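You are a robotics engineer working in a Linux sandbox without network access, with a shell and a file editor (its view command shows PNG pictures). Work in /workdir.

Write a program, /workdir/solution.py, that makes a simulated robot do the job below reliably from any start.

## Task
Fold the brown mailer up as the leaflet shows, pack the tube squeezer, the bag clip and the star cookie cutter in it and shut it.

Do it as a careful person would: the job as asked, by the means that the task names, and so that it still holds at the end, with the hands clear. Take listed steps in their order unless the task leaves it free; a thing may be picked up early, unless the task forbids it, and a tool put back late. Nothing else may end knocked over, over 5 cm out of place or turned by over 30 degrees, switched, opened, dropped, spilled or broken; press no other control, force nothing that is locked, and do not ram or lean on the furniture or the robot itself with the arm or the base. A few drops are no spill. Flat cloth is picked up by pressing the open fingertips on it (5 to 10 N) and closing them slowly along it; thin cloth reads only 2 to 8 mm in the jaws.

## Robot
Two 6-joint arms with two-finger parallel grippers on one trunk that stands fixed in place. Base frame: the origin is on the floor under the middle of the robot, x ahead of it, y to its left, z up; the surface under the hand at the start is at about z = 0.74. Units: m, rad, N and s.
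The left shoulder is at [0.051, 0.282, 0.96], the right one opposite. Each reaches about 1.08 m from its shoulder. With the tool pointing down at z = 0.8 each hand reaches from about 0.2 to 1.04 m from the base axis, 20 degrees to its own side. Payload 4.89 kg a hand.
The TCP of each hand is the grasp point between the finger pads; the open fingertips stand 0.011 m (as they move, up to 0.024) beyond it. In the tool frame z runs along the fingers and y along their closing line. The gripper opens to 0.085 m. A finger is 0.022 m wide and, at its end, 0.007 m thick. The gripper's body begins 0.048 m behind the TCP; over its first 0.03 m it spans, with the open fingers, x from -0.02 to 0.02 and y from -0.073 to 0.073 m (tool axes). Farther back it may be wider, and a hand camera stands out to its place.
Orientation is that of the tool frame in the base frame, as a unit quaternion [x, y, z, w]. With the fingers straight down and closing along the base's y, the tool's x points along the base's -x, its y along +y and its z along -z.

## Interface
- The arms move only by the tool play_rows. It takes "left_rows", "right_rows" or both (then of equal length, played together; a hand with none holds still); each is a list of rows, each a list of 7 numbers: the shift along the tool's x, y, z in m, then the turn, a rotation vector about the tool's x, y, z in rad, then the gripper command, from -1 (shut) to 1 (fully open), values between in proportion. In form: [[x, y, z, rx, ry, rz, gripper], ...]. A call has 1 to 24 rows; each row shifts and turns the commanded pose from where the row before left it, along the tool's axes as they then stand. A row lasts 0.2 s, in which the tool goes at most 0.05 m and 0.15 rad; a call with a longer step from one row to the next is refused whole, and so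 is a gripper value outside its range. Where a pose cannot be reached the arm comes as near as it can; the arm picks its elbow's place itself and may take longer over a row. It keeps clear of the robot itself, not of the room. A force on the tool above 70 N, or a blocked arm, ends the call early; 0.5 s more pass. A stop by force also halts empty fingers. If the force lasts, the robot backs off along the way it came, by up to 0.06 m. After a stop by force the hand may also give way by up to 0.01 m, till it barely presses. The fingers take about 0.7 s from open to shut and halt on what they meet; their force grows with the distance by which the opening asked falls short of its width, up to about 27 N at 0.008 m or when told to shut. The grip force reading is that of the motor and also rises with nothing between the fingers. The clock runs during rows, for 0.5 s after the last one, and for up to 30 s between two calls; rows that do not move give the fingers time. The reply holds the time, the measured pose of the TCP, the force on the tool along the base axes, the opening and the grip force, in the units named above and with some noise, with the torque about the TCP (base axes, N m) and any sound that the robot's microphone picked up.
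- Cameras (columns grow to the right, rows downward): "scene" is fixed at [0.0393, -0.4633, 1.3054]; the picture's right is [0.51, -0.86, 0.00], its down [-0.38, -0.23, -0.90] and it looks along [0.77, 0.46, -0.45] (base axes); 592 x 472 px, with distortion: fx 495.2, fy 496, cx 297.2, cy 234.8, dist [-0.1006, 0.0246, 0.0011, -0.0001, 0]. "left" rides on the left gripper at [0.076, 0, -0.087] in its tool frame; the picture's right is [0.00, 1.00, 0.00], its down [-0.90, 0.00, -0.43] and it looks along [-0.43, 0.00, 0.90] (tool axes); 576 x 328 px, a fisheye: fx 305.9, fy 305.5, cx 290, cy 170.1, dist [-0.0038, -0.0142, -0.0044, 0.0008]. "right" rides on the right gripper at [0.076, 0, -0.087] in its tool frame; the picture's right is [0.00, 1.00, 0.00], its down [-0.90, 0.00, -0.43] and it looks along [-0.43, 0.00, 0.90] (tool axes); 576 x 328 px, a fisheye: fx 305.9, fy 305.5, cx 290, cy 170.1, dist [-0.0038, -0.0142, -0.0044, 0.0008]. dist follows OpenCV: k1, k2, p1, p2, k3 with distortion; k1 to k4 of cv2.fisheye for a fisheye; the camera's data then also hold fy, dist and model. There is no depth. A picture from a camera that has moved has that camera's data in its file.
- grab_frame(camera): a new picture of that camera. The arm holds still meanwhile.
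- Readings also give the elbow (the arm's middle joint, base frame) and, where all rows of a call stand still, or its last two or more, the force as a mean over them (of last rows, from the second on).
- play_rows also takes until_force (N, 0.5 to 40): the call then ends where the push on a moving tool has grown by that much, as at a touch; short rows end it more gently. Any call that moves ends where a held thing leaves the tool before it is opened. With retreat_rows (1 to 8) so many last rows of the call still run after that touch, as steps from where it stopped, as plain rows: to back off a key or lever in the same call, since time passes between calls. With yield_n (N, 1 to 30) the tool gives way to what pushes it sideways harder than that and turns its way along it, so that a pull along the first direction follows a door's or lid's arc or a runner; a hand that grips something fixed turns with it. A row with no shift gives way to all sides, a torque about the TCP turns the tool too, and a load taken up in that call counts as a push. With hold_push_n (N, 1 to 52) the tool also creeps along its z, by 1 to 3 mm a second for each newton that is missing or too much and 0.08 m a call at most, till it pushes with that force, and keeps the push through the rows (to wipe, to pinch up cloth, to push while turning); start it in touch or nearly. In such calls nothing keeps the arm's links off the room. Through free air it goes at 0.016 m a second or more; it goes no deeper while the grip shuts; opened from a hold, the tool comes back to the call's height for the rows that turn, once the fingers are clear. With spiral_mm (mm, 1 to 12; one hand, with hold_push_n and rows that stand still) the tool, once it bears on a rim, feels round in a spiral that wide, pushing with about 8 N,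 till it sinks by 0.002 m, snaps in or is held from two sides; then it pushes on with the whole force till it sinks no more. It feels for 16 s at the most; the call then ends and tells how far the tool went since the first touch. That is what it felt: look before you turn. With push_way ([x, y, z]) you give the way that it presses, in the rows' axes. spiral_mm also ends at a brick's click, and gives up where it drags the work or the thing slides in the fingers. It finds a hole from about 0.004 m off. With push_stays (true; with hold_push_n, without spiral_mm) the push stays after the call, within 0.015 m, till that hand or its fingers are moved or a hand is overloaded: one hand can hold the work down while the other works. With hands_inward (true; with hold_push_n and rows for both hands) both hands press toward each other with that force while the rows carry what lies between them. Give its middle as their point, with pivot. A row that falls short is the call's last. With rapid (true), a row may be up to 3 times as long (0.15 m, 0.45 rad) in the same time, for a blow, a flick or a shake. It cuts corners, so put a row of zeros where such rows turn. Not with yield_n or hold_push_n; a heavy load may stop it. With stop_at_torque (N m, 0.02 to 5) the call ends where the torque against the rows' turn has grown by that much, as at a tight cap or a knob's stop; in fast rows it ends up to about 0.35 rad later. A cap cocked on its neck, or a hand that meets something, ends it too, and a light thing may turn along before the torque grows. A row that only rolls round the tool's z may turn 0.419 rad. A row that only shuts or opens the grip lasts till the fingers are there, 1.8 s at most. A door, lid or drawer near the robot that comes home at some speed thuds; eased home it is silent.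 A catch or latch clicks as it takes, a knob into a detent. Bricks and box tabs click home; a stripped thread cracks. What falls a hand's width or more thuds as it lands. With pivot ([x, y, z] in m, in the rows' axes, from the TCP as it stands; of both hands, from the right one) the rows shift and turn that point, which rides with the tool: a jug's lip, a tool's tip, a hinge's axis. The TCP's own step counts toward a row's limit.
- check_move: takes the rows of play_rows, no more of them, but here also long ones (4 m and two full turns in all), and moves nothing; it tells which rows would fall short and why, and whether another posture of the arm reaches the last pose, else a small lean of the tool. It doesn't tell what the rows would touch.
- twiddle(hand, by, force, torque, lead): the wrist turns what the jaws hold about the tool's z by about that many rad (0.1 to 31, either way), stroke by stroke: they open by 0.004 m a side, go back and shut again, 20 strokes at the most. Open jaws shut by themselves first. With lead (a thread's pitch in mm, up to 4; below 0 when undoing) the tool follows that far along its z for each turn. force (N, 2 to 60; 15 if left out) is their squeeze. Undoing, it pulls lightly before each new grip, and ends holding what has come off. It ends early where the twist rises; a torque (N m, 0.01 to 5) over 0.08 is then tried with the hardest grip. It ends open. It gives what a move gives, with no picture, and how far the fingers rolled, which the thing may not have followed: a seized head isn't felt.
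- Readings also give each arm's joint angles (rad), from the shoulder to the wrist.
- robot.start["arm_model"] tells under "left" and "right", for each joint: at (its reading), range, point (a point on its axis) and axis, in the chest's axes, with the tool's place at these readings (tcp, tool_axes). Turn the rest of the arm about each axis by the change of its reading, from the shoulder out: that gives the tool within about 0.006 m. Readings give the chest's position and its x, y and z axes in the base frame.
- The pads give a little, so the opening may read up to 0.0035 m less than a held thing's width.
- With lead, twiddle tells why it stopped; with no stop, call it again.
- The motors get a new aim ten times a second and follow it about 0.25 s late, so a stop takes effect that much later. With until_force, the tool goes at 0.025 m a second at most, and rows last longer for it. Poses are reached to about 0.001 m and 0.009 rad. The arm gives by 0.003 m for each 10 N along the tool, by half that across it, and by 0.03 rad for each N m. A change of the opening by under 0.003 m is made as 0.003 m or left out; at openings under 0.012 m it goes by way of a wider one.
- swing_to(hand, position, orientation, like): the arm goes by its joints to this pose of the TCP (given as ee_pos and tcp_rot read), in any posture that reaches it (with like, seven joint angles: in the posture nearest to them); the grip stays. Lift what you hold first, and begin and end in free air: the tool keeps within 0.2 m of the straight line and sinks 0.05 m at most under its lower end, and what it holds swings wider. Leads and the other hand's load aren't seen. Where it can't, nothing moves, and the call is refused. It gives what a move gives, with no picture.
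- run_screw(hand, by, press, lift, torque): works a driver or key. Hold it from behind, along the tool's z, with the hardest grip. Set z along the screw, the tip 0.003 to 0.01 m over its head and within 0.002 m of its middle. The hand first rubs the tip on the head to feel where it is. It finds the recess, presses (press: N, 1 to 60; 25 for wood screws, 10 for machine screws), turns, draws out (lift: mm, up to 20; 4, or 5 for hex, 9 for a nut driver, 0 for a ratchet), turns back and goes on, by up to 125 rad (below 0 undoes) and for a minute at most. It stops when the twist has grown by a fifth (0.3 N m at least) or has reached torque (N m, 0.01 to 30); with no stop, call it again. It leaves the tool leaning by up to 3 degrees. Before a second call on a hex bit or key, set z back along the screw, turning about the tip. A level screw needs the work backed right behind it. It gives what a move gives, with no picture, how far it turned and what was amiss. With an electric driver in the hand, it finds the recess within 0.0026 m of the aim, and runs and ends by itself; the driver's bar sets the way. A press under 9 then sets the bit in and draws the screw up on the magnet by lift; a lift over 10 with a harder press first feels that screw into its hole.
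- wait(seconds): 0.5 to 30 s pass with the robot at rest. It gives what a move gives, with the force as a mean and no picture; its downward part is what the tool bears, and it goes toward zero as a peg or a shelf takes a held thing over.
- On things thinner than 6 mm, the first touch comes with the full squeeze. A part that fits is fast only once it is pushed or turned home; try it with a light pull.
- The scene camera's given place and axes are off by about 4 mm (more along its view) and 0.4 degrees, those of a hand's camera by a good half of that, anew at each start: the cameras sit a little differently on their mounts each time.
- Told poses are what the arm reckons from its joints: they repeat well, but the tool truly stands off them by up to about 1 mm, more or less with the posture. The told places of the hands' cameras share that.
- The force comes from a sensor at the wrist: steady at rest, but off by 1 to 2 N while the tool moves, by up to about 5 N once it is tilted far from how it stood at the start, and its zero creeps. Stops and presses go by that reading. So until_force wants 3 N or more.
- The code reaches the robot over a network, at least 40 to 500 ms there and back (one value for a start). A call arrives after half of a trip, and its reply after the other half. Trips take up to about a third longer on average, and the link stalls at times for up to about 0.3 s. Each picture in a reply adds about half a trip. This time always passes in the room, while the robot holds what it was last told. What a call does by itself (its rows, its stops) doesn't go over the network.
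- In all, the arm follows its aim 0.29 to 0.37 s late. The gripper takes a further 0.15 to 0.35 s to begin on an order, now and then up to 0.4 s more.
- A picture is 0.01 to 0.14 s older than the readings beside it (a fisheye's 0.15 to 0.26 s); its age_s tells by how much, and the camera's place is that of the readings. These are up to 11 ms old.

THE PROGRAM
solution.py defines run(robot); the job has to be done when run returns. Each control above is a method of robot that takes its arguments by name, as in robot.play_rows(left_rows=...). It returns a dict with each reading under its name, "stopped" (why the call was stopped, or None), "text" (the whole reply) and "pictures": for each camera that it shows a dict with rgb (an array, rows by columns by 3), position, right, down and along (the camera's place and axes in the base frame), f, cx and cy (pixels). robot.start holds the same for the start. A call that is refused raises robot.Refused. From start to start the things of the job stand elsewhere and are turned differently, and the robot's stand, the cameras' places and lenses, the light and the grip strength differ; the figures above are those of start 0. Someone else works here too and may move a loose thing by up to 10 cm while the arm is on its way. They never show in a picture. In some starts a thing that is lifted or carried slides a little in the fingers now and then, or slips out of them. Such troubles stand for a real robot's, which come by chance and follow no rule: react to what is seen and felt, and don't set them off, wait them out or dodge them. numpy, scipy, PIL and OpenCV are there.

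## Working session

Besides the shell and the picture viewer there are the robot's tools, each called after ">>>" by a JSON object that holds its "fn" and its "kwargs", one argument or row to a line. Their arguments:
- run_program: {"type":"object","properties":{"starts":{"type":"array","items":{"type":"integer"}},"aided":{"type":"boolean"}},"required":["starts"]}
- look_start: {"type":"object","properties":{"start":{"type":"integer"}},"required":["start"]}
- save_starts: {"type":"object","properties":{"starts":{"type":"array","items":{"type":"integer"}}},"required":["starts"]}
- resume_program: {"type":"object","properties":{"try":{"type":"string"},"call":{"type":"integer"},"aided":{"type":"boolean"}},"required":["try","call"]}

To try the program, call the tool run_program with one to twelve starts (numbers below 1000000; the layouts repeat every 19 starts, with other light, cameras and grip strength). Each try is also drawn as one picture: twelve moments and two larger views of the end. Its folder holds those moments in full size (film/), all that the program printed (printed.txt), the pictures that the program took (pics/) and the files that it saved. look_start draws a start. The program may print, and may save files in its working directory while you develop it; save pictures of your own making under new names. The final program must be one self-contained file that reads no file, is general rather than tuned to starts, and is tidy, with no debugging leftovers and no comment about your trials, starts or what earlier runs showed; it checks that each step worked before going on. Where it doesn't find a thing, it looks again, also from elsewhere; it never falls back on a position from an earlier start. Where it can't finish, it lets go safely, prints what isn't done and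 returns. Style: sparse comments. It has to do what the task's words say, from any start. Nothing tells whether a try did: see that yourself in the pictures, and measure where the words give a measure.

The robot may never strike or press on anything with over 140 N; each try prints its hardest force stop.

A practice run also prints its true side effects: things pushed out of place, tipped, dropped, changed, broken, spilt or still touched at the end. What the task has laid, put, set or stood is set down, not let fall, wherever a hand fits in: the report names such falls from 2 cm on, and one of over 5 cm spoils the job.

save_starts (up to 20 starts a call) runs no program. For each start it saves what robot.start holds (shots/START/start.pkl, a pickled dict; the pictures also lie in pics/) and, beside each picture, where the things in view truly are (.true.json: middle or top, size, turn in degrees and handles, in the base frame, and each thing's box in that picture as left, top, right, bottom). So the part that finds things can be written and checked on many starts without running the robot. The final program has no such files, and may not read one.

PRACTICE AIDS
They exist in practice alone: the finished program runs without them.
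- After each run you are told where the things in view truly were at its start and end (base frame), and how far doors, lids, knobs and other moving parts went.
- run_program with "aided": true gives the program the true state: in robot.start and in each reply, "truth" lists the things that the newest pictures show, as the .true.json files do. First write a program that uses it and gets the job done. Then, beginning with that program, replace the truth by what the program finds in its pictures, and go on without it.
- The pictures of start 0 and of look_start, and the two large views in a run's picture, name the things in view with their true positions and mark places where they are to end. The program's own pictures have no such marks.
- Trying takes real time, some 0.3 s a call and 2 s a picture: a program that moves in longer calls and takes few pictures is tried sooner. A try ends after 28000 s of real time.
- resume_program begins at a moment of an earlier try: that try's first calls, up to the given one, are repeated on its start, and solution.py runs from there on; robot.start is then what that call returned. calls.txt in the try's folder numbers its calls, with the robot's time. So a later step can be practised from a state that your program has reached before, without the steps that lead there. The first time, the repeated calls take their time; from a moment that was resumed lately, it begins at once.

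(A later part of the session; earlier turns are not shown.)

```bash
        start, end = side * ((side * corners[:, 0]).min() - 16), SLOTS[thing][1] - side * (WIDTH[thing] / 2 + 7.5)
        self.make_room(OTHER[hand], self.place.origin)
        self.travel({hand: (vec(start, y, 30), down(-EY), 0)}, self.place, 100)
        if not arms.move({hand: (vec(start, y, 7), down(-EY), 0)}, step=5, rest=0, until_force=6):
            arms.move({hand: [(vec(x, y, 7), down(-EY), 0) for x in (end, end - 6 * side)]}, step=5, rest=0)
        arms.move({hand: [(vec(end - 6 * side, y, 70), down(-EY), 0), (vec(end / 2, y, 110), down(-EY), 60)]}, free=True)
        self.check(thing, hand, CARD)

    def pack(self, thing):
        def done():
            return self.stowed(thing) and (thing == STAR or abs(self.corners(thing)[:, 0].mean() - SLOTS[thing][1]) < 6)

        def step():
            if self.stowed(thing):
                self.push_aside(thing)
            else:
                self.put_in(thing)

        self.until(f"pack the {thing}", done, step, 7)

    def shut(self):
        arms, angles = self.arms, self.angles

        def step():
            self.hold("right", self.facing, vec(99.5, 0, 65), down(EX, 20), vec(-5, 0, -36))
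            slope = angles["back"] + angles["lid"]
            if angles["flap"] < 45:
                fold_flap(arms, slope, angles["flap"])
                self.look({"flap": 65}, {"flap": 10})
                return
            if slope < 150:
                lower_lid(arms, slope, angles["flap"])
            self.look({"lid": 90, "flap": 90}, {"lid": 65, "flap": 100}, {"lid": 25, "flap": 70})
            if angles["lid"] > 58:
                press(arms, "left", vec(0, -28, 65), down(-EX), -10 * EZ)
                arms.wait(4)
                arms.shift("left", 40 * EZ, step=10, rest=0)
                self.release()
                self.look({"lid": 91, "flap": 89}, {"lid": 65, "flap": 100}, {"lid": 25, "flap": 70})

        self.look()
        self.until("shut the lid", lambda: angles["lid"] > 86 and not self.holder, step, 6)

    def let_go(self):
        if self.carrier:
            self.set_down(0, OPEN)
        self.release()
        for hand in HANDS:
            point, axes, width = self.arms.pose(hand)
            self.arms.move({hand: [(point, axes, max(width, 24)), (vec(*point[:2], max(point[2], 230)), axes, max(width, 24))]})


def run(robot):
    job = Job(robot)
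    steps = [("fold the mailer", job.fold), *((f"pack the {t}", lambda t=t: job.pack(t)) for t in THINGS),
             ("shut the mailer", job.shut)]
    try:
        while steps:
            steps[0][1]()
            steps.pop(0)
    except (Failed, robot.Refused) as reason:
        print(f"Stopped: {reason}. Not done: {', '.join(name for name, _ in steps)}.")
        job.let_go()
EOF
python3 - <<'EOF'
s=open('/workdir/src/70_job.py').read()
s=s.replace('''    def lid_slope(self):
        return 180 - LID_TURN(self.angles)

''','').replace("        self.packed = []\n","")
open('/workdir/src/70_job.py','w').write(s)
s=open('/workdir/src/30_sight.py').read()
s=s.replace("self.hand, self.picture, self.edge = hand, picture, edge","self.hand, self.picture, self.balls, self.edge = hand, picture, balls, edge")
open('/workdir/src/30_sight.py','w').write(s)
EOF
cat > src/80_debug.py <<'EOF'


# ---- debug layer (not in the final program) ----
import pickle, sys, time, traceback
np.set_printoptions(precision=1, suppress=True, linewidth=220)
TRUE, SHOWN, NOW, CALLS = {}, {}, [0], [0]
_LOG = open('log.txt', 'w', buffering=1)
def log(*a): print(*a, file=_LOG)
_N = {'front wall': 'front', 'back wall': 'back', 'lid': 'lid', 'tuck flap': 'flap'}
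for _h in HANDS:
    _N.update({f'{_h} {a}': f'{_h} {b}' for a, b in (('front ear', 'front ear'), ('back ear', 'back ear'), ('lid wing', 'wing'), ('outer wall', 'outer'), ('wall top', 'top'), ('inner wall', 'inner'))})
def _short(n): return ''.join(w[0] for w in n.split()) if ' ' in n else n
def _note(r):
    for t in r.get('truth', []):
        n = t['name'].replace('brown mailer ', ''); TRUE[_N.get(n, n)] = dict(t, at=NOW[0])
def _true(n):
    t = TRUE.get(n); return t and Frame(1000 * t['centre'][0], 1000 * t['centre'][1], t['yaw'])
def _who():
    f, o = sys._getframe(2), []
    while f and len(o) < 2:
        n = f.f_code.co_name
        if n not in ('move', 'shift', 'wait', 'take', '_move', 'until', '<lambda>', 'step', 'w'): o.append(n if o else f'{n}:{f.f_lineno}')
        f = f.f_back
    return '<'.join(o)
class _Robot:
    def __init__(s, r): s.r = r; s.start = r.start; s.Refused = r.Refused; _note(r.start); s.aided = 'truth' in r.start
    def __getattr__(s, n):
        def call(**k):
            CALLS[0] += 1; r = getattr(s.r, n)(**k); NOW[0] = r.get('time_s', NOW[0]); _note(r)
            if n != 'grab_frame':
                ex = [l[:170] for l in r['text'].split('\n') if l and not l.startswith(('time_s', 'left_', 'right_', 'chest', 'left joints', 'right joints', 'head pan', 'picture', 'camera'))]
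                if ex: log('  NOTE', CALLS[0], ex)
            return r
        return call
_move0 = Arms.move
def _move(a, paths, **k):
    why = _move0(a, paths, **k); o = f"{CALLS[0]} {NOW[0]:.0f}s {_who()}"
    for h in paths: o += f" {h[0]}{a.tip(h)} F{a.force(h).round().astype(int)} w{a.opening(h):.0f}"
    for n in PANELS:
        v = TRUE.get(n, {}).get('now')
        if v is not None and abs(v - SHOWN.get(n, 0)) > 1.5: SHOWN[n] = v; o += f" {_short(n)}={v:.0f}"
    for n in (MAILER, *THINGS):
        f = _true(n)
        if f and (n not in SHOWN or not f.near(SHOWN[n], 1.3, 1.5)): SHOWN[n] = f; o += f" {n.split()[-1]}@{f.origin[0]:.0f},{f.origin[1]:.0f},{f.yaw:.0f}"
    log(o); return why
Arms.move = _move
def _wrap(name, after):
    f = getattr(Job, name)
    def w(j, *a, **k):
        r = f(j, *a, **k); after(j, r, *a, **k); return r
    setattr(Job, name, w)
_K = [0]
def _dump(j, views, tag, **k):
    _K[0] += 1
    pickle.dump(dict(views=[(v.hand, v.picture, v.balls, v.edge) for v in views], true=dict(TRUE), now=NOW[0], mounts=j.mounts, **k), open(f'v{_K[0]:03d}_{tag}.pkl', 'wb')); return f'v{_K[0]:03d}'
def _err(f, n):
    t = _true(n)
    return f"err{t.into(f.origin)[:2]}{wrap(f.yaw - t.yaw, REPEAT.get(n, 360) if n != STAR else 36):.1f}" if t else ''
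_fm, _MISS = Job.fit_mailer, []
def _fit_mailer(j, *a, **k):
    r = _fm(j, *a, **k); _MISS.append(round(float(r[0]), 3)); return r
Job.fit_mailer = _fit_mailer
_loc = Job.locate
def _locate(j, views, outcomes, anywhere):
    tag = _dump(j, views, 'box', outcomes=outcomes, place=j.place and (*j.place.origin[:2], j.place.yaw), angles=dict(j.angles), loose=set(j.loose))
    _MISS.clear(); t0 = time.process_time(); ok = _loc(j, views, outcomes, anywhere)
    o = f"LOOK {CALLS[0]} {tag} {'ok' if ok else 'BAD'}{' any' * anywhere} miss{_MISS} cpu{time.process_time() - t0:.1f}"
    if j.place: o += f" at{j.place.origin[:2]}{j.place.yaw:.1f} {_err(j.place, MAILER)}"
    for n in sorted(j.loose): o += f" {_short(n)}={j.angles[n]:.0f}" + (f"/{TRUE[n]['now']:.0f}" + '?' * (TRUE[n]['at'] != NOW[0]) if n in TRUE else '')
    log(o)
    if j.arms.robot.aided and not anywhere: j.arms.robot.grab_frame(camera='scene')
    _save(j); return ok
Job.locate = _locate
def _save(j):
    d = {k: v for k, v in j.__dict__.items() if k != 'arms'}
    fr = lambda v: ('F', *v.origin[:2], v.yaw) if isinstance(v, Frame) else {k: fr(x) for k, x in v.items()} if isinstance(v, dict) else v.tolist() if isinstance(v, np.ndarray) else float(v) if isinstance(v, np.floating) else v
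    with open('states.txt', 'a') as f: print(CALLS[0], repr(fr(d)).replace('np.float64', '').replace('np.float32', ''), file=f)
def _spot(j, ok, thing, views, low=0):
    tag = _dump(j, views, 'thing', thing=thing, low=low); f = j.things.get(thing)
    log(f"SPOT {CALLS[0]} {tag} {thing} {'ok' if ok else 'BAD'}" + (f" at{f.origin[:2]}{f.yaw:.0f} {_err(f, thing)}" if f else '')); _save(j)
_wrap('spot', _spot)
_wrap('calibrate', lambda j, r: log('CAL', j.mounts, _err(j.place, MAILER)))
_wrap('take_stock', lambda j, r: log('EDGE', j.edge))
_fit0 = fit
def fit(views, what, model, guess, doubt, *a, **k):
    r = _fit0(views, what, model, guess, doubt, *a, **k)
    if len(guess) == 15 and len(views) == 6: _dump(type('J', (), {'mounts': None}), views, 'cal', guess=guess); log('  calmiss', round(float(r[1]), 3))
    elif what != MAILER: log('  miss', round(float(r[1]), 2))
    return r
_run = run
def _restore(j, d):
    fr = lambda v: Frame(*v[1:]) if isinstance(v, tuple) and v[0] == 'F' else {k: fr(x) for k, x in v.items()} if isinstance(v, dict) else np.array(v) if isinstance(v, list) else v
    j.__dict__.update(fr(d))
    if j.holder:
        p, R = j.arms.goal[j.holder]; j.arms.goal[j.holder] = p - 12 * EZ, R
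def run(robot):
    r = _Robot(robot)
    try:
        if 'RESUME' in globals():
            CALLS[0] = RESUME[0]; j = Job(r); _restore(j, RESUME[1]); r.grab_frame(camera='scene')
            try: RESUME[2](j)
            except Failed as e: print('Failed', e); j.let_go()
        else: _run(r)
    except Exception: traceback.print_exc(file=_LOG); print(traceback.format_exc()[-600:])
    print('end', CALLS[0], NOW[0])
EOF
rm -f src/50_side.py src/60_lid.py src/x*.py
cat > b.sh <<'EOF'
#!/bin/bash
cd /workdir; ./mk.sh src/10_rig.py src/20_model.py src/30_sight.py src/40_fold.py src/70_job.py src/80_debug.py "$@"
EOF
chmod +x b.sh; ./b.sh
```

```text
built
```

```bash
cd /workdir && ls && cat b.sh mk.sh && wc -l src/*.py && cat src/10_rig.py src/20_model.py
```

```text
__pycache__
b.sh
mk.sh
old
pics
runs
shots
solution.py
src
start0
w
#!/bin/bash
cd /workdir; ./mk.sh src/10_rig.py src/20_model.py src/30_sight.py src/40_fold.py src/70_job.py src/80_debug.py "$@"
#!/bin/bash
cd /workdir; cat "$@" > solution.py; python3 -m py_compile solution.py && echo built
  192 src/10_rig.py
   68 src/20_model.py
  131 src/30_sight.py
  280 src/40_fold.py
  528 src/70_job.py
  105 src/80_debug.py
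 1304 total
"""Folds the brown mailer, packs three things in it and shuts it.

Lengths are in mm, with z = 0 on the table top; angles are in degrees.
The mailer's frame lies in the middle of its base, with x along the base and y toward the lid.
"""
import re

import cv2
import numpy as np
from scipy.spatial.transform import Rotation

HANDS = ("left", "right")
OTHER = {"left": "right", "right": "left"}
SIDE = {"left": 1, "right": -1}
EX, EY, EZ = np.eye(3)
TABLE = 740 * EZ
OPEN = 85.0


class Failed(Exception):
    pass


def vec(*v):
    return np.array(v, float)


def unit(v):
    return np.asarray(v, float) / np.linalg.norm(v)


def sin(deg):
    return np.sin(np.radians(deg))


def cos(deg):
    return np.cos(np.radians(deg))


def wrap(deg, span=360):
    return (deg + span / 2) % span - span / 2


def turn(axis, deg):
    return Rotation.from_rotvec(np.radians(deg) * np.asarray(axis, float)).as_matrix()


def aim(way, camera):
    """Tool axes with the fingers along `way` and the hand camera on the side of `camera`."""
    z = unit(way)
    x = unit(camera - z * (camera @ z))
    return np.column_stack([x, np.cross(z, x), z])


def down(camera, deg=0):
    """Fingers down, the wrist leaning by `deg` toward the camera's side."""
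    return turn(np.cross(EZ, unit(camera)), deg) @ aim(-EZ, camera)


def finger_length(width):
    """How far the fingertips stand beyond the TCP at this opening."""
    return np.sqrt(57.5 ** 2 - (width / 2 - 5.5) ** 2) - 33


class Frame:
    """A place on the table top."""

    def __init__(self, x, y, yaw):
        self.origin, self.yaw, self.axes = vec(x, y, 0), wrap(yaw), turn(EZ, yaw)

    def out(self, p):
        return np.asarray(p, float) @ self.axes.T + self.origin

    def into(self, p):
        return (np.asarray(p, float) - self.origin) @ self.axes

    def near(self, other, gap, deg):
        return np.linalg.norm(self.origin - other.origin) < gap and abs(wrap(self.yaw - other.yaw)) < deg


ROOM = Frame(0, 0, 0)


class Arms:
    """Moves the fingertips through poses (point, axes, opening) that are given in `frame`."""

    def __init__(self, robot):
        self.robot, self.last, self.frame = robot, robot.start, ROOM
        self.goal = {h: self.measured(h) for h in HANDS}
        self.width = {h: self.opening(h) for h in HANDS}
        self.heard = ""

    def opening(self, hand):
        return min(1000 * self.last[hand + "_gripper_width"], OPEN)

    def measured(self, hand):
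        tcp = 1000 * vec(*self.last[hand + "_ee_pos"]) - TABLE
        return tcp, Rotation.from_quat(self.last[hand + "_tcp_rot"]).as_matrix()

    def pose(self, hand):
        tcp, axes = self.goal[hand]
        tip = tcp + axes[:, 2] * finger_length(self.width[hand])
        return self.frame.into(tip), self.frame.axes.T @ axes, self.width[hand]

    def tip(self, hand):
        tcp, axes = self.measured(hand)
        return self.frame.into(tcp + axes[:, 2] * finger_length(self.opening(hand)))

    def force(self, hand):
        return vec(*self.last.get(hand + "_mean force", self.last[hand + "_contact_force"])) @ self.frame.axes

    def _state(self, hand, point, axes, width):
        """A pose as numbers to interpolate: point, lean, roll (within the wrist's range) and opening."""
        axes = self.frame.axes @ axes
        lean = Rotation.align_vectors([axes[:, 2]], [-EZ])[0]
        x = -lean.inv().apply(axes[:, 0])
        middle = -20 * SIDE[hand]
        roll = middle + wrap(np.degrees(np.arctan2(x[1], x[0])) - middle)
        return vec(*point, *lean.as_rotvec()[:2], np.radians(roll), width)

    def _steps(self, states, step):
        """Cuts the legs between the states into steps that fit in a row."""
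        steps = {h: [self._state(h, *self.pose(h))] for h in states}
        for i in range(max(map(len, states.values()))):
            legs = {h: (steps[h][-1], s[min(i, len(s) - 1)] - steps[h][-1]) for h, s in states.items()}
            count = 1
            for _, d in legs.values():
                angle = np.linalg.norm(d[3:5]) + abs(d[5])
                count = max(count, (np.linalg.norm(d[:3]) + 24 * angle) / step, angle / 0.14, abs(d[6]) / 20)
            count = int(np.ceil(count - 1e-6))
            for hand, (begin, d) in legs.items():
                steps[hand] += [begin + d * k / count for k in range(1, count + 1)]
        return {h: s[1:] for h, s in steps.items()}

    def _row(self, hand, state):
        axes = Rotation.from_rotvec([*state[3:5], 0]).as_matrix() @ turn(EZ, np.degrees(state[5])) @ down(-EX)
        tcp = self.frame.out(state[:3]) - axes[:, 2] * finger_length(state[6])
        old_tcp, old_axes = self.goal[hand]
        self.goal[hand], self.width[hand] = (tcp, axes), state[6]
        spin = Rotation.from_matrix(old_axes.T @ axes).as_rotvec()
        grip = np.clip(2 * state[6] / OPEN - 1, -1, 1)
        return [float(x) for x in (*((tcp - old_tcp) @ old_axes / 1000), *spin, grip)]

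    def move(self, paths, step=40, rest=2, free=False, **options):
        """Plays a pose or a list of poses for each hand, then rests. Returns why it ended early, or None.

        `free` says that the hands end in free air, where the commanded pose can be taken from the readings."""
        states = {h: [self._state(h, *pose) for pose in (p if isinstance(p, list) else [p])] for h, p in paths.items()}
        states = {h: s + s[-1:] * rest for h, s in self._steps(states, step).items()}
        while left := len(next(iter(states.values()))):
            count = left if left <= 24 else min(24, left - 4)
            rows = {h + "_rows": [self._row(h, state) for state in s[:count]] for h, s in states.items()}
            self.take(self.robot.play_rows(**rows, **options))
            why = self.last["stopped"]
            for hand in states:
                off = np.linalg.norm(self.measured(hand)[0] - self.goal[hand][0])
                if why or off > 4 + np.linalg.norm(self.force(hand)) or free and count == left:
                    self.goal[hand] = self.measured(hand)
            if why and "left the tool" not in why:
                return why
            if why:
                count = min(int(re.search(r"row (\d+)", self.last["text"])[1]), left - 1)
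            states = {h: s[count:] for h, s in states.items()}
            if count < left:
                states = self._steps(states, 45)
        return None

    def take(self, reply):
        self.last = reply
        self.heard += reply["text"]

    def shift(self, hand, by, width=None, **options):
        point, axes, now = self.pose(hand)
        return self.move({hand: (point + by, axes, now if width is None else width)}, **options)

    def wait(self, seconds):
        self.take(self.robot.wait(seconds=seconds))

    def bulk(self, hand, arm):
        """Balls (middle, radius) that cover a hand's fingers and, with `arm`, the rest of it up to the elbow."""
        tcp, axes = self.measured(hand)
        half = self.opening(hand) / 2
        balls = [(0, s * y, back, radius) for s in (1, -1) for y, back, radius in (
            (half + 4, 6, 14), (half + 4, 18, 14), (half + 4, 30, 14), (half + 12, 48, 21), (24 + half / 2, 64, 24),
            (45 + half / 4, 80, 24), (12, 72, 24))]
        if arm:
            balls += [(76, 0, 120, 40), (0, 0, 105, 55), (0, 0, 150, 60), (0, 0, 200, 70), (0, 0, 275, 150)]
        balls = [(tcp + axes @ (x, y, finger_length(2 * half) - back), radius) for x, y, back, radius in balls]
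        if arm:
            elbow = 1000 * vec(*self.last[hand + "_elbow"]) - TABLE
            balls += [(point, 120) for point in np.linspace(balls[-1][0], elbow, 5)]
        return balls


CARD = 3.0
MAILER = "brown mailer"
SQUEEZER, CLIP, STAR = THINGS = "tube squeezer", "bag clip", "star cookie cutter"
WIDTH = {SQUEEZER: 34, CLIP: 20, STAR: 48}
LENGTH = {SQUEEZER: 72, CLIP: 86, STAR: 53}
REPEAT = {SQUEEZER: 180, CLIP: 180, STAR: 72}


def mailer_panels():
    """Each panel of the blank: its parent, a point on its crease, the way it lies from there, and its outline."""
    def whole(half):
        return half + [(-x, y) for x, y in half[::-1]]

    panels = {
        "base": (None, None, None, whole([(93.4, -51.5), (93.4, 51.5)])),
        "front": ("base", (0, -51.5), -EY, whole([(90, -51.5), (90, -114.4)])),
        "back": ("base", (0, 51.5), EY, whole([(90, 51.5), (90, 114.3)])),
        "lid": ("back", (0, 114.3), EY, whole([(82.2, 114.3), (82.2, 214)])),
        "flap": ("lid", (0, 214), EY, whole([(77, 214), (77, 251), (74.3, 261), (67, 268.3), (57, 271)])),
    }
    ear = [(90, 54.5), (136, 54.5), (136, 96), (115, 110), (90, 111)]
    for hand in HANDS:
        s = -SIDE[hand]
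        for name, parent, outline in [
            ("front ear", "front", [(x, -y) for x, y in ear]),
            ("back ear", "back", ear),
            ("wing", "lid", [(82.2, 115), (97, 118), (109, 125), (122, 140), (135.4, 160),
                             (135.4, 190), (82.2, 207)]),
            ("outer", "base", [(93.4, -52.5), (156.4, -52.5), (156.4, 52.5), (93.4, 52.5)]),
            ("top", hand + " outer", [(156.4, -52.5), (163.1, -52.5), (163.1, 52.5), (156.4, 52.5)]),
            ("inner", hand + " top", [(163.1, -49), (223.4, -45.5), (223.4, 45.5), (163.1, 49)]),
        ]:
            panels[f"{hand} {name}"] = parent, (s * outline[0][0], 0), s * EX, [(s * x, y) for x, y in outline]
    return panels


PANELS = mailer_panels()


def prism(outline, low, high):
    return np.array([(x, y, z) for z in (low, high) for x, y in outline], float)


def mailer_solids(angles):
    """The corners of each panel with the creases bent by `angles`."""
    moves, solids = {}, []
    for name, (parent, crease, way, outline) in PANELS.items():
        spin, shift = moves.get(parent, (np.eye(3), np.zeros(3)))
        if angles.get(name):
            bend, point = turn(np.cross(way, EZ), angles[name]), vec(*crease, CARD / 2)
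            spin, shift = spin @ bend, shift + spin @ (point - bend @ point)
        moves[name] = spin, shift
        solids.append(prism(outline, 0, CARD) @ spin.T + shift)
    return solids


def thing_solids(thing, low):
    """Convex parts of a thing that is gripped along y."""
    if thing == STAR:
        def corner(radius, deg):
            return radius * sin(deg), radius * cos(deg)
        outlines = [[(0, 0), corner(16, d - 36), corner(28, d), corner(16, d + 36)] for d in range(0, 360, 72)]
    else:
        x, y = LENGTH[thing] / 2, WIDTH[thing] / 2
        outlines = [[(a * (x - c), b * (y - 3 + c)) for a in (1, -1) for b in (1, -1) for c in (0, 3)]]
    return [prism(outline, low, low + 16) for outline in outlines]
```

```bash
cd /workdir && cat src/30_sight.py src/40_fold.py
```

```text
class View:
    """A hand camera's picture, as masks of the things' colours that can be laid out on the table top."""

    def __init__(self, hand, picture, balls, edge):
        self.hand, self.picture, self.balls, self.edge = hand, picture, balls, edge
        self.eye = 1000 * vec(*picture["position"]) - TABLE
        self.axes = np.column_stack([picture[k] for k in ("right", "down", "along")])
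        rows, columns = np.indices(picture["rgb"].shape[:2])
        x, y = (columns - picture["cx"]) / picture["f"], (rows - picture["cy"]) / picture["fy"]
        slant = np.hypot(x, y)
        rays = np.dstack([x * np.sinc(slant / np.pi), y * np.sinc(slant / np.pi), np.cos(slant)]) @ self.axes.T
        clear = (rays[..., 2] < -0.2) & (slant < 1.02)
        for middle, radius in balls:
            distance = np.linalg.norm(middle - self.eye)
            clear &= rays @ unit(middle - self.eye) < np.sqrt(1 - min(radius / distance, 0.5) ** 2)

        red, green, blue = np.moveaxis(np.log(cv2.GaussianBlur(picture["rgb"].astype("f4"), (0, 0), 0.7) + 8), 2, 0)
        light, warm, lush = (red + green + blue) / 3, red - blue, green - (red + blue) / 2
        ground = self.eye - rays * self.eye[2] / np.minimum(rays[..., 2:], -0.2)
        table = clear & (ground[..., 0] > edge) & (ground[..., 0] < edge + 600) & (np.abs(ground[..., 1]) < 650)
        table &= (np.abs(warm) < 0.35) & (np.abs(lush) < 0.1)
        if table.sum() > 500:
            table &= warm < np.percentile(warm[table], 40)
            light, warm, lush = (layer - np.median(layer[table]) for layer in (light, warm, lush))

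        def ramp(layer, low, high):
            return np.clip((layer - low) / (high - low), 0, 1)

        pink = ramp(-lush, 0.05, 0.13) * ramp(warm + 0.4 * lush, -0.1, 0)
        self.masks = {SQUEEZER: ramp(-warm, 0.3, 0.8), CLIP: ramp(lush - 0.15 * np.abs(warm), 0.18, 0.42),
                      STAR: pink.copy(), MAILER: ramp(warm, 0.16, 0.32)}
        rims = cv2.findContours((pink > 0.5).astype("u1"), cv2.RETR_EXTERNAL, cv2.CHAIN_APPROX_SIMPLE)[0]
        self.masks[STAR] = np.maximum(pink, cv2.drawContours(np.zeros_like(pink), rims, -1, 1, -1))
        coloured = cv2.dilate(sum(self.masks[thing] for thing in THINGS), np.ones((5, 5))) > 0.5
        self.known = {what: (clear & ~coloured if what == MAILER else clear).astype("f4") for what in self.masks}
        self.shade = np.dstack([light, warm, clear.astype("f4")])

    def lay_out(self, image, corner, shape, pitch):
        """The image as it falls on the table, in cells of `pitch`; columns run along x and rows along y."""
        rows, columns = np.indices(shape)
        ground = np.dstack([corner[0] + pitch * columns, corner[1] + pitch * rows, np.zeros(shape)])
        x, y, z = np.moveaxis((ground - self.eye) @ self.axes, 2, 0)
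        p, off = self.picture, np.hypot(x, y) + 1e-9
        slant = np.minimum(np.arctan2(off, z), 1.3)
        scale = slant * np.polyval([*p["dist"][::-1], 1], slant ** 2) / off
        return cv2.remap(image, (p["cx"] + p["f"] * scale * x).astype("f4"), (p["cy"] + p["fy"] * scale * y).astype("f4"),
                         cv2.INTER_LINEAR)

    def evidence(self, what, corner, shape, pitch):
        seen, known = (self.lay_out(image[what], corner, shape, pitch) for image in (self.masks, self.known))
        return seen, known * (corner[0] + pitch * np.arange(shape[1], dtype="f4") > self.edge + 4)

    def cast(self, solids, mount):
        """Where the solids' corners seem to fall on the table, with the camera `mount` (mm, degrees) off its place."""
        eye, spin = self.eye + self.axes @ mount[:3], turn(self.axes @ mount[3:], 1)
        rays = [(solid - eye) @ spin for solid in solids]
        return [self.eye[:2] - ray[:, :2] * self.eye[2] / np.minimum(ray[:, 2:], -40) for ray in rays]


def draw(shadows, corner, shape, pitch):
    image = np.zeros((2 * shape[0], 2 * shape[1]), "u1")
    for points in shadows:
        hull = cv2.convexHull(np.round(((points - corner) * 2 / pitch + 0.5) * 16).astype("i4"))
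        cv2.fillConvexPoly(image, hull, 255, cv2.LINE_8, 4)
    return cv2.resize(image, shape[::-1], interpolation=cv2.INTER_AREA).astype("f4") / 255


def fit(views, what, model, guess, doubt, pitches=(4, 2, 1)):
    """Adjusts numbers from `guess` till the outline of the solids that `model` makes of them covers `what`.

    Returns the numbers and the share of the outlined and the coloured area on which the two disagree."""
    numbers, doubt = vec(*guess), vec(*doubt)
    for pitch in pitches:
        solids, mounts = model(numbers)
        patches = []
        for view in views:
            points = np.clip(np.vstack(view.cast(solids, mounts[view.hand])), view.eye[:2] - 650, view.eye[:2] + 650)
            corner = points.min(0) - 10 * pitch
            shape = tuple(((points.max(0) - corner) / pitch + 11).astype(int)[::-1])
            patches.append((view, (corner, shape, pitch), *view.evidence(what, corner, shape, pitch)))

        def misfit(numbers):
            solids, mounts = model(numbers)
            return np.concatenate([
                cv2.GaussianBlur((draw(view.cast(solids, mounts[view.hand]), *grid) - seen) * known, (0, 0), 1.5).ravel()
                for view, grid, seen, known in patches])

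        weight, nudges = 0.4 * pitch ** 2, pitch * np.clip(doubt / 20, 0.25, 1.5)
        for _ in range(8):
            slopes = np.array([(misfit(numbers + d) - misfit(numbers - d)) / (2 * d.sum()) for d in np.diag(nudges)], "f4")
            change = np.linalg.solve(weight * slopes @ slopes.T + np.diag(doubt ** -2),
                                     weight * slopes @ misfit(numbers) + (numbers - guess) / doubt ** 2)
            numbers -= change
            if np.abs(change / nudges).max() < 0.3:
                break
    area = sum((seen * known).sum() for _, _, seen, known in patches)
    return numbers, np.abs(misfit(numbers)).sum() / (area + 1) if area * pitch ** 2 > 400 else 1.0


def search(views, what, solids, near, pitch, yaws):
    """The place on the table where the solids' outline covers most of `what`, allowing for parallax as at `near`."""
    corner, shape = vec(100, -1000), (2000 // pitch, 1300 // pitch)
    half = int(1.3 * np.linalg.norm(np.vstack(solids)[:, :2], axis=1).max() / pitch) + 4
    votes = [(2 * seen - 1) * known for seen, known in (view.evidence(what, corner, shape, pitch) for view in views)]
    best = -np.inf, None
    for yaw in yaws:
        placed = [Frame(*near[:2], yaw).out(solid) for solid in solids]
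        score = 0
        for view, vote in zip(views, votes):
            stamp = draw(view.cast(placed, np.zeros(6)), near[:2] - half * pitch, (2 * half + 1,) * 2, pitch)
            stamp = 1.5 * stamp - 0.5 * cv2.dilate(stamp, np.ones((5, 5)))
            score = score + cv2.filter2D(vote, -1, stamp, borderType=cv2.BORDER_CONSTANT)
        _, top, _, cell = cv2.minMaxLoc(score)
        if top > best[0]:
            best = top, Frame(*(corner + pitch * vec(*cell)), yaw)
    return best[1]


def table_edge(views):
    """The x of the table's front edge: the line along y on which all views show a step in colour."""
    corner, shape, pitch = vec(250, -600), (600, 220), 2
    steps = []
    for view in views:
        plan = view.lay_out(view.shade, corner, shape, pitch)
        step = np.abs(plan[:, 4:, :2] - plan[:, :-4, :2]) @ (1, 3)
        steps.append(np.where(np.minimum(plan[:, 4:, 2], plan[:, :-4, 2]) > 0.99, np.minimum(step, 0.3), np.nan))
    steps = np.vstack(steps)
    score = np.nansum(steps, 0) / (np.isfinite(steps).sum(0) + 200)
    return corner[0] + pitch * (2 + np.argmax(score))


class Crease:
    """A level fold line through `point`, whose panel lies flat along `out` and bows by `bow` when it is lifted."""

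    def __init__(self, point, out, length, bow=0):
        self.point, self.out, self.length, self.bow = vec(*point), vec(*out), length, bow

    def along(self, deg):
        return cos(deg) * self.out + sin(deg) * EZ

    def edge(self, deg):
        return self.point + self.length * self.along(deg)

    def pusher(self, corner, tilt, width):
        """The pose that puts the lower edge of the fingers' inward side at `corner`."""
        outward = self.along(-tilt)
        return corner + 11 * outward, aim(-self.along(90 - tilt), outward), width

    def behind(self, edge, deg, tilt, depth, width):
        """Fingers behind a panel that ends at `edge` and points along `deg`, reaching `depth` past that end."""
        corner = edge - CARD / 2 * self.along(deg + 90) - depth * self.along(max(deg, 90 - tilt))
        return self.pusher(corner, tilt, width)


LID = Crease((0, 51.5, 64.3), EY, 99.7)


def outward(hand):
    """The mailer's side that a hand works on."""
    return -SIDE[hand] * EX


def press(arms, hand, point, axes, push):
    """Presses on a point with shut fingers till they push with the force `push`."""
    arms.move({hand: [(point + 90 * EZ, axes, 0), (point + 6 * EZ, axes, 0)]}, free=True)
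    zero = arms.force(hand)
    arms.shift(hand, (0.2 * push[2] - 5) * EZ, step=4)
    for _ in range(5):
        missing = push + arms.force(hand) - zero
        if np.abs(missing).max() < 3.5:
            return True
        arms.shift(hand, np.clip(0.3 * missing, -4, 4), step=3)
    return abs(missing[2]) < 8


def prise(arms, hand, crease, width, arm, ajar):
    """Bends a flat panel's last `arm` mm up by friction on its edge, far enough for them to stay ajar."""
    def at(r, z):
        return crease.pusher(crease.point * (1, 1, 0) + r * crease.out + z * EZ, 0, width)

    def lifted(deg):
        edge = crease.point + (crease.length - arm) * crease.out + (arm + r - crease.length) * crease.along(deg)
        return crease.behind(edge, deg, 0, -z, width)

    r, z = crease.length + 8, 0.5
    arms.move({hand: [at(r, 70), at(r, 5)]}, free=True)
    zero = arms.force(hand)
    while z > -3.5 and (arms.force(hand) - zero)[2] < 1.8:
        z -= 0.7
        arms.move({hand: at(r, z)})
    r, felt = crease.length + 2, 0
    while felt < 9:
        r -= np.clip((10.5 - felt) / 3.5, 0.6, 1.5)
        if r < crease.length - 10:
            arms.move({hand: at(crease.length + 8, 5)}, step=10)
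            return
        arms.move({hand: at(r, z)}, step=2)
        felt = (arms.force(hand) - zero) @ crease.out
    found = (arms.tip(hand) - crease.point) @ crease.out - 11 - crease.length
    r -= found
    crease.point += found * crease.out
    arms.move({hand: [lifted(deg) for deg in ajar * np.linspace(0, 1, 21)[1:] ** 1.5]})
    arms.wait(2)
    arms.move({hand: [lifted(0.8 * ajar), at(r + 10, 0.6 * arm * sin(ajar)), at(r + 10, 5)]}, step=10)


def scoop(arms, hand, crease, width, tilts, depth, top):
    """Gets under a panel that is ajar and lifts it to `top`. Returns the fingers' pose for each of its angles."""
    def pose(deg):
        edge = crease.point + (crease.length - crease.bow) * crease.along(deg)
        tilt = np.interp(deg, *tilts) * np.clip((crease.length * sin(min(deg, 90)) - 15) / 14, 0, 1)
        return crease.behind(edge, deg, tilt, np.interp(deg + tilt, [55, 85], [10, depth]), width)

    begin = np.degrees(15 / crease.length)
    arms.move({hand: pose(begin)}, step=4)
    angles = [*(begin + (30 - begin) * np.linspace(0, 1, 15)[1:] ** 2), *range(33, 52, 3), *range(55, top + 1, 5)]
    arms.move({hand: [pose(deg) for deg in angles]})
    return pose


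def raise_front(arms):
    front = Crease((0, -51.5, 1.5), -EY, 62.5, 0.7)
    prise(arms, "right", front, OPEN, 62.5, 36)
    pose = scoop(arms, "right", front, OPEN, ([90, 150], [30, 12]), 12, 150)
    arms.wait(7)
    arms.move({"right": [pose(deg) for deg in np.linspace(150, 64, 9)]}, rest=0)
    arms.shift("right", vec(0, -30, 40), rest=0)


def lift_lid(arms):
    """Lifts the lid and the back wall off the table, so that a wing can be gripped."""
    back = Crease((0, 51.5, 1.5), EY, 219.5, 3)
    prise(arms, "left", back, 76, 156.7, 30)
    pose = scoop(arms, "left", back, 76, ([0], [36]), 22, 80)
    arms.wait(4)
    arms.move({"left": [pose(deg) for deg in np.linspace(80, 40, 8)]}, rest=0)
    arms.shift("left", 60 * EY, free=True)


def raise_back(arms, back, lid):
    """Steers the lid by its wing, which overbends the back wall and bends the lid back out of the way."""
    def wing(back, lid, width, away=0, above=0):
        way = LID.along(back + lid)
        axes = aim(-cos(15) * way + sin(15) * EX, -EX)
        return vec(-106, 51.5, 1.5 + above) + 62.8 * LID.along(back) + 50 * way - away * axes[:, 2], axes, width

    first = max(back, 38), back + lid - max(back, 38)
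    arms.move({"left": [wing(*first, OPEN, 110, 90), wing(*first, OPEN, 110), wing(*first, OPEN)]}, step=25, free=True)
    arms.move({"left": wing(*first, 0)}, rest=4)
    last = first
    if arms.opening("left") > 1.2:
        knots = [first] + [k for k in ((60, -12), (100, -45), (130, -68), (150, -80)) if k[0] > first[0] + 10]
        arms.move({"left": [wing(*k, 0) for a, b in zip(knots, knots[1:]) for k in np.linspace(a, b, 6)[1:]]}, step=12)
        arms.wait(7)
        last = 88, -46
        arms.move({"left": [wing(*k, 0) for k in np.linspace(knots[-1], last, 7)]}, step=15)
    arms.move({"left": [wing(*last, 50), wing(*last, 50, 90)]}, free=True)


def carry(arms, to):
    """Slides the tray to a place by its front wall."""
    now, axes = arms.frame, down(-EX)
    arms.move({"right": [(vec(0, -56, 130), axes, 40), (vec(0, -56, 34), axes, 40)]}, step=30, rest=0, free=True)
    arms.move({"right": (vec(0, -53, 32), axes, 0)}, rest=4)
    if arms.opening("right") > 1.2:
        ends = (*now.origin[:2], now.yaw), (*to.origin[:2], now.yaw + wrap(to.yaw - now.yaw))
        places = [Frame(*place) for place in np.linspace(*ends, 10)]
        arms.move({"right": [(now.into(p.out((0, -51.5, 32))), now.axes.T @ p.axes @ axes, 0) for p in places]}, step=20)
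        arms.frame = to
    arms.move({"right": (vec(0, -54, 34), axes, 36)}, rest=3)


def turn_ear(arms, hand, end):
    """Overbends the ear of the front (`end` = -1) or back (1) wall, so that it springs back to square."""
    out = outward(hand)

    def pose(deg, clear=0, radius=36, z=22):
        along, normal = cos(deg) * out - sin(deg) * end * EY, sin(deg) * out + cos(deg) * end * EY
        gap = CARD / 2 + np.abs(normal) @ (11, 7.5, 0) + clear
        axes = turn(EX, np.interp(deg, [0, 40], [0, 18]) * (end > 0)) @ down(out, np.interp(deg, [40, 90], [30, 12]))
        return 90 * out + vec(0, 51.5 * end, z) + radius * along + gap * normal, axes, 0

    arms.move({hand: [pose(0, 27, 85, 120), pose(0, 27, 85)]}, rest=0)
    arms.move({hand: pose(0, 27)}, step=25, free=True)
    arms.move({hand: [pose(deg) for deg in range(0, 161, 10)]}, step=12)
    arms.wait(5)
    arms.move({hand: [pose(deg) for deg in range(150, 69, -20)] + [pose(70, 60)]}, step=20, free=True)


def stroke_ear(arms, hand, end):
    """Draws a wall upright by the top of its ear."""
    out = outward(hand)

    def pose(y, z):
        return 91 * out + vec(0, y * end, z), down(out, 5), 0

    arms.move({hand: [pose(25, 95), pose(44, 70)]}, free=True)
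    arms.move({hand: [pose(44, 60.5), pose(24, 58)]}, step=5)
    arms.shift(hand, 35 * EZ, free=True)


def raise_side(arms, hand):
    """Lifts a side panel against the ears and bends its inner wall over them."""
    out = outward(hand)
    side = Crease(93.4 * out + 1.5 * EZ, out, 129.6, 4.5)

    def over(deg):
        edge = side.point + 63 * EZ + 66.7 * side.along(deg)
        return side.behind(edge, deg, np.interp(deg, [90, 170], [32, 10]), 20, 60)

    prise(arms, hand, side, 60, 64, 50)
    pose = scoop(arms, hand, side, 60, ([0], [32]), 20, 90)
    arms.move({hand: [over(deg) for deg in range(100, 181, 10)]})
    arms.wait(4)
    arms.move({hand: [over(deg) for deg in (160, 140, 120)] + [pose(deg) for deg in (85, 70)]}, step=25, rest=0)
    arms.shift(hand, 50 * out + 20 * EZ, free=True)


def roll_side(arms, hand, wall, fold):
    """Squeezes the side's two walls together between the fingers and presses the tab home with the palm."""
    out = outward(hand)
    side = Crease(93.4 * out + 1.5 * EZ, out, 63)

    def pose(wall, fold, clear=0):
        lean = np.interp(fold, [90, 180], [40, 0])
        across, normal = side.along(-lean), side.along(wall + fold - 90)
        tip = side.edge(wall) + 6.7 * side.along(wall + min(fold - 20, 90))
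        tip += np.interp(fold, [100, 180], [30, 46]) * side.along(wall + fold)
        tip += (CARD / 2 + 7.5 * max(across @ normal, 0) + clear) * normal
        width = (94.9 - tip @ out) / cos(lean) if wall >= 90 else 52
        axes = turn(np.cross(EZ, out), lean) @ down(-EY, 36)
        return tip + width / 2 * across + 6.5 * side.along(90 - lean) + 20 * EY, axes, width

    upright = max(90, fold + 5)
    arms.move({hand: [pose(wall, fold, 70), pose(wall, fold, 10)]}, step=25, free=True)
    knots = [*np.linspace((wall, fold), (90, upright), 6)[1:], *np.linspace((90, upright), (90, 180), 10)[1:]]
    arms.move({hand: [pose(*k) for k in knots]}, step=10)
    point, axes, _ = pose(90, 180)
    arms.heard = ""
    arms.move({hand: (point, axes, 8)}, rest=3)
    arms.shift(hand, -12 * EZ, step=3)
    while "click" not in arms.heard and arms.force(hand)[2] < 48 and arms.pose(hand)[0][2] > -14:
        arms.shift(hand, -3 * EZ, step=2)
    arms.move({hand: (vec(*point[:2], 20), axes, 30)}, step=5, rest=3)
    arms.shift(hand, 90 * EZ, free=True)
    return "click" in arms.heard


def fold_wing(arms, hand, lid):
    """Overbends a wing of the lid that rises at `lid`, so that it springs back to a little past square."""
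    out, up, inward = outward(hand), LID.along(lid), LID.along(lid + 90)

    def along(deg):
        return cos(deg) * out + sin(deg) * inward

    def pose(deg, clear=0, give=10):
        tilt = np.interp(deg, [0, 60, 160], [58, 35, 12])
        edge = LID.point + 82.2 * out + 31 * up + 44 * along(deg) + give * cos(deg) * inward
        depth = np.interp(deg + tilt, [60, 110], [18, 11])
        corner = edge + CARD / 2 * along(deg - 90) - depth * along(max(deg, 90 - tilt))
        return corner + (11 + clear) * along(-tilt), aim(-cos(25) * along(90 - tilt) - sin(25) * up, along(-tilt)), 0

    point, axes, _ = pose(0, 12, 0)
    arms.move({hand: [(point + way, axes, 0) for way in (50 * out + 70 * EZ, 40 * out, 0)]}, step=25, free=True)
    arms.move({hand: [pose(deg) for deg in np.linspace(0, 166, 18)]}, step=10)
    arms.wait(5)
    arms.move({hand: [pose(deg) for deg in range(160, 79, -20)] + [pose(80, 50)]}, step=20, free=True)


def fold_flap(arms, lid, flap):
    """Grips the tuck flap and bends it over, so that it stays at some 65 degrees."""
    def pose(deg, width, radius=27):
        return LID.edge(lid) + radius * LID.along(deg) - 20 * EX, aim(-LID.along(deg), -EX), width

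    first = max(82, lid + flap)
    point = pose(lid + flap, 0)[0] + np.interp(first - lid - flap, [0, 36], [0, 12]) * LID.along(first - 90)
    axes = pose(first, 0)[1]
    arms.move({"left": [(point + way, axes, 64) for way in (vec(-130, 0, 30), -80 * EX, 0)]}, step=25, free=True)
    arms.move({"left": pose(first, 0)}, rest=4, step=5)
    last = first
    if arms.opening("left") > 1.2:
        arms.move({"left": [pose(deg, 0) for deg in np.linspace(first, 160, 9)]}, step=10)
        arms.wait(4)
        last = 115
        arms.move({"left": [pose(deg, 0) for deg in np.linspace(160, last, 9)]}, step=15)
    arms.move({"left": [pose(last, 40), pose(last, 40, 75)]}, free=True)


def lower_lid(arms, lid, flap):
    """Swings the lid down astride its corner: the near finger tucks the flap in, the far one bears on the lid."""
    axes = down(-EX)

    def pose(lid, flap, clear=0, above=0):
        near = LID.edge(lid) + 33 * LID.along(lid + flap) + (CARD / 2 + clear) * LID.along(lid + flap - 90)
        near += np.interp(lid + flap, [160, 180], [7, 0]) * EY
        width = 60
        if lid > 110:
            far = LID.point[1] + (near[2] - LID.point[2] + 1.5 / cos(lid)) * cos(lid) / sin(lid)
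            width = np.clip(far - near[1], 20, 60)
        return near + vec(15, width / 2, above), axes, width

    course = (70, 76), (90, 84), (110, 96), (125, 108), (140, 113), (149, 113)
    knots = [(lid, flap + 3)] + [k for k in course if k[0] > lid + 10]
    arms.move({"left": [pose(*knots[0], 14, 34), pose(*knots[0], 14)]}, step=25, free=True)
    arms.move({"left": [pose(*k) for a, b in zip(knots, knots[1:]) for k in np.linspace(a, b, 5)[1:]]}, step=8)
    ends = (-40, 18, 78), (-48, 17, 73), (-57, 16, 70), (-57, 16, 62)
    arms.move({"left": [(vec(15, (near + far) / 2, z), axes, far - near) for near, far, z in ends]}, step=3)
    arms.wait(2)
    arms.shift("left", 60 * EZ, step=15, free=True)
```

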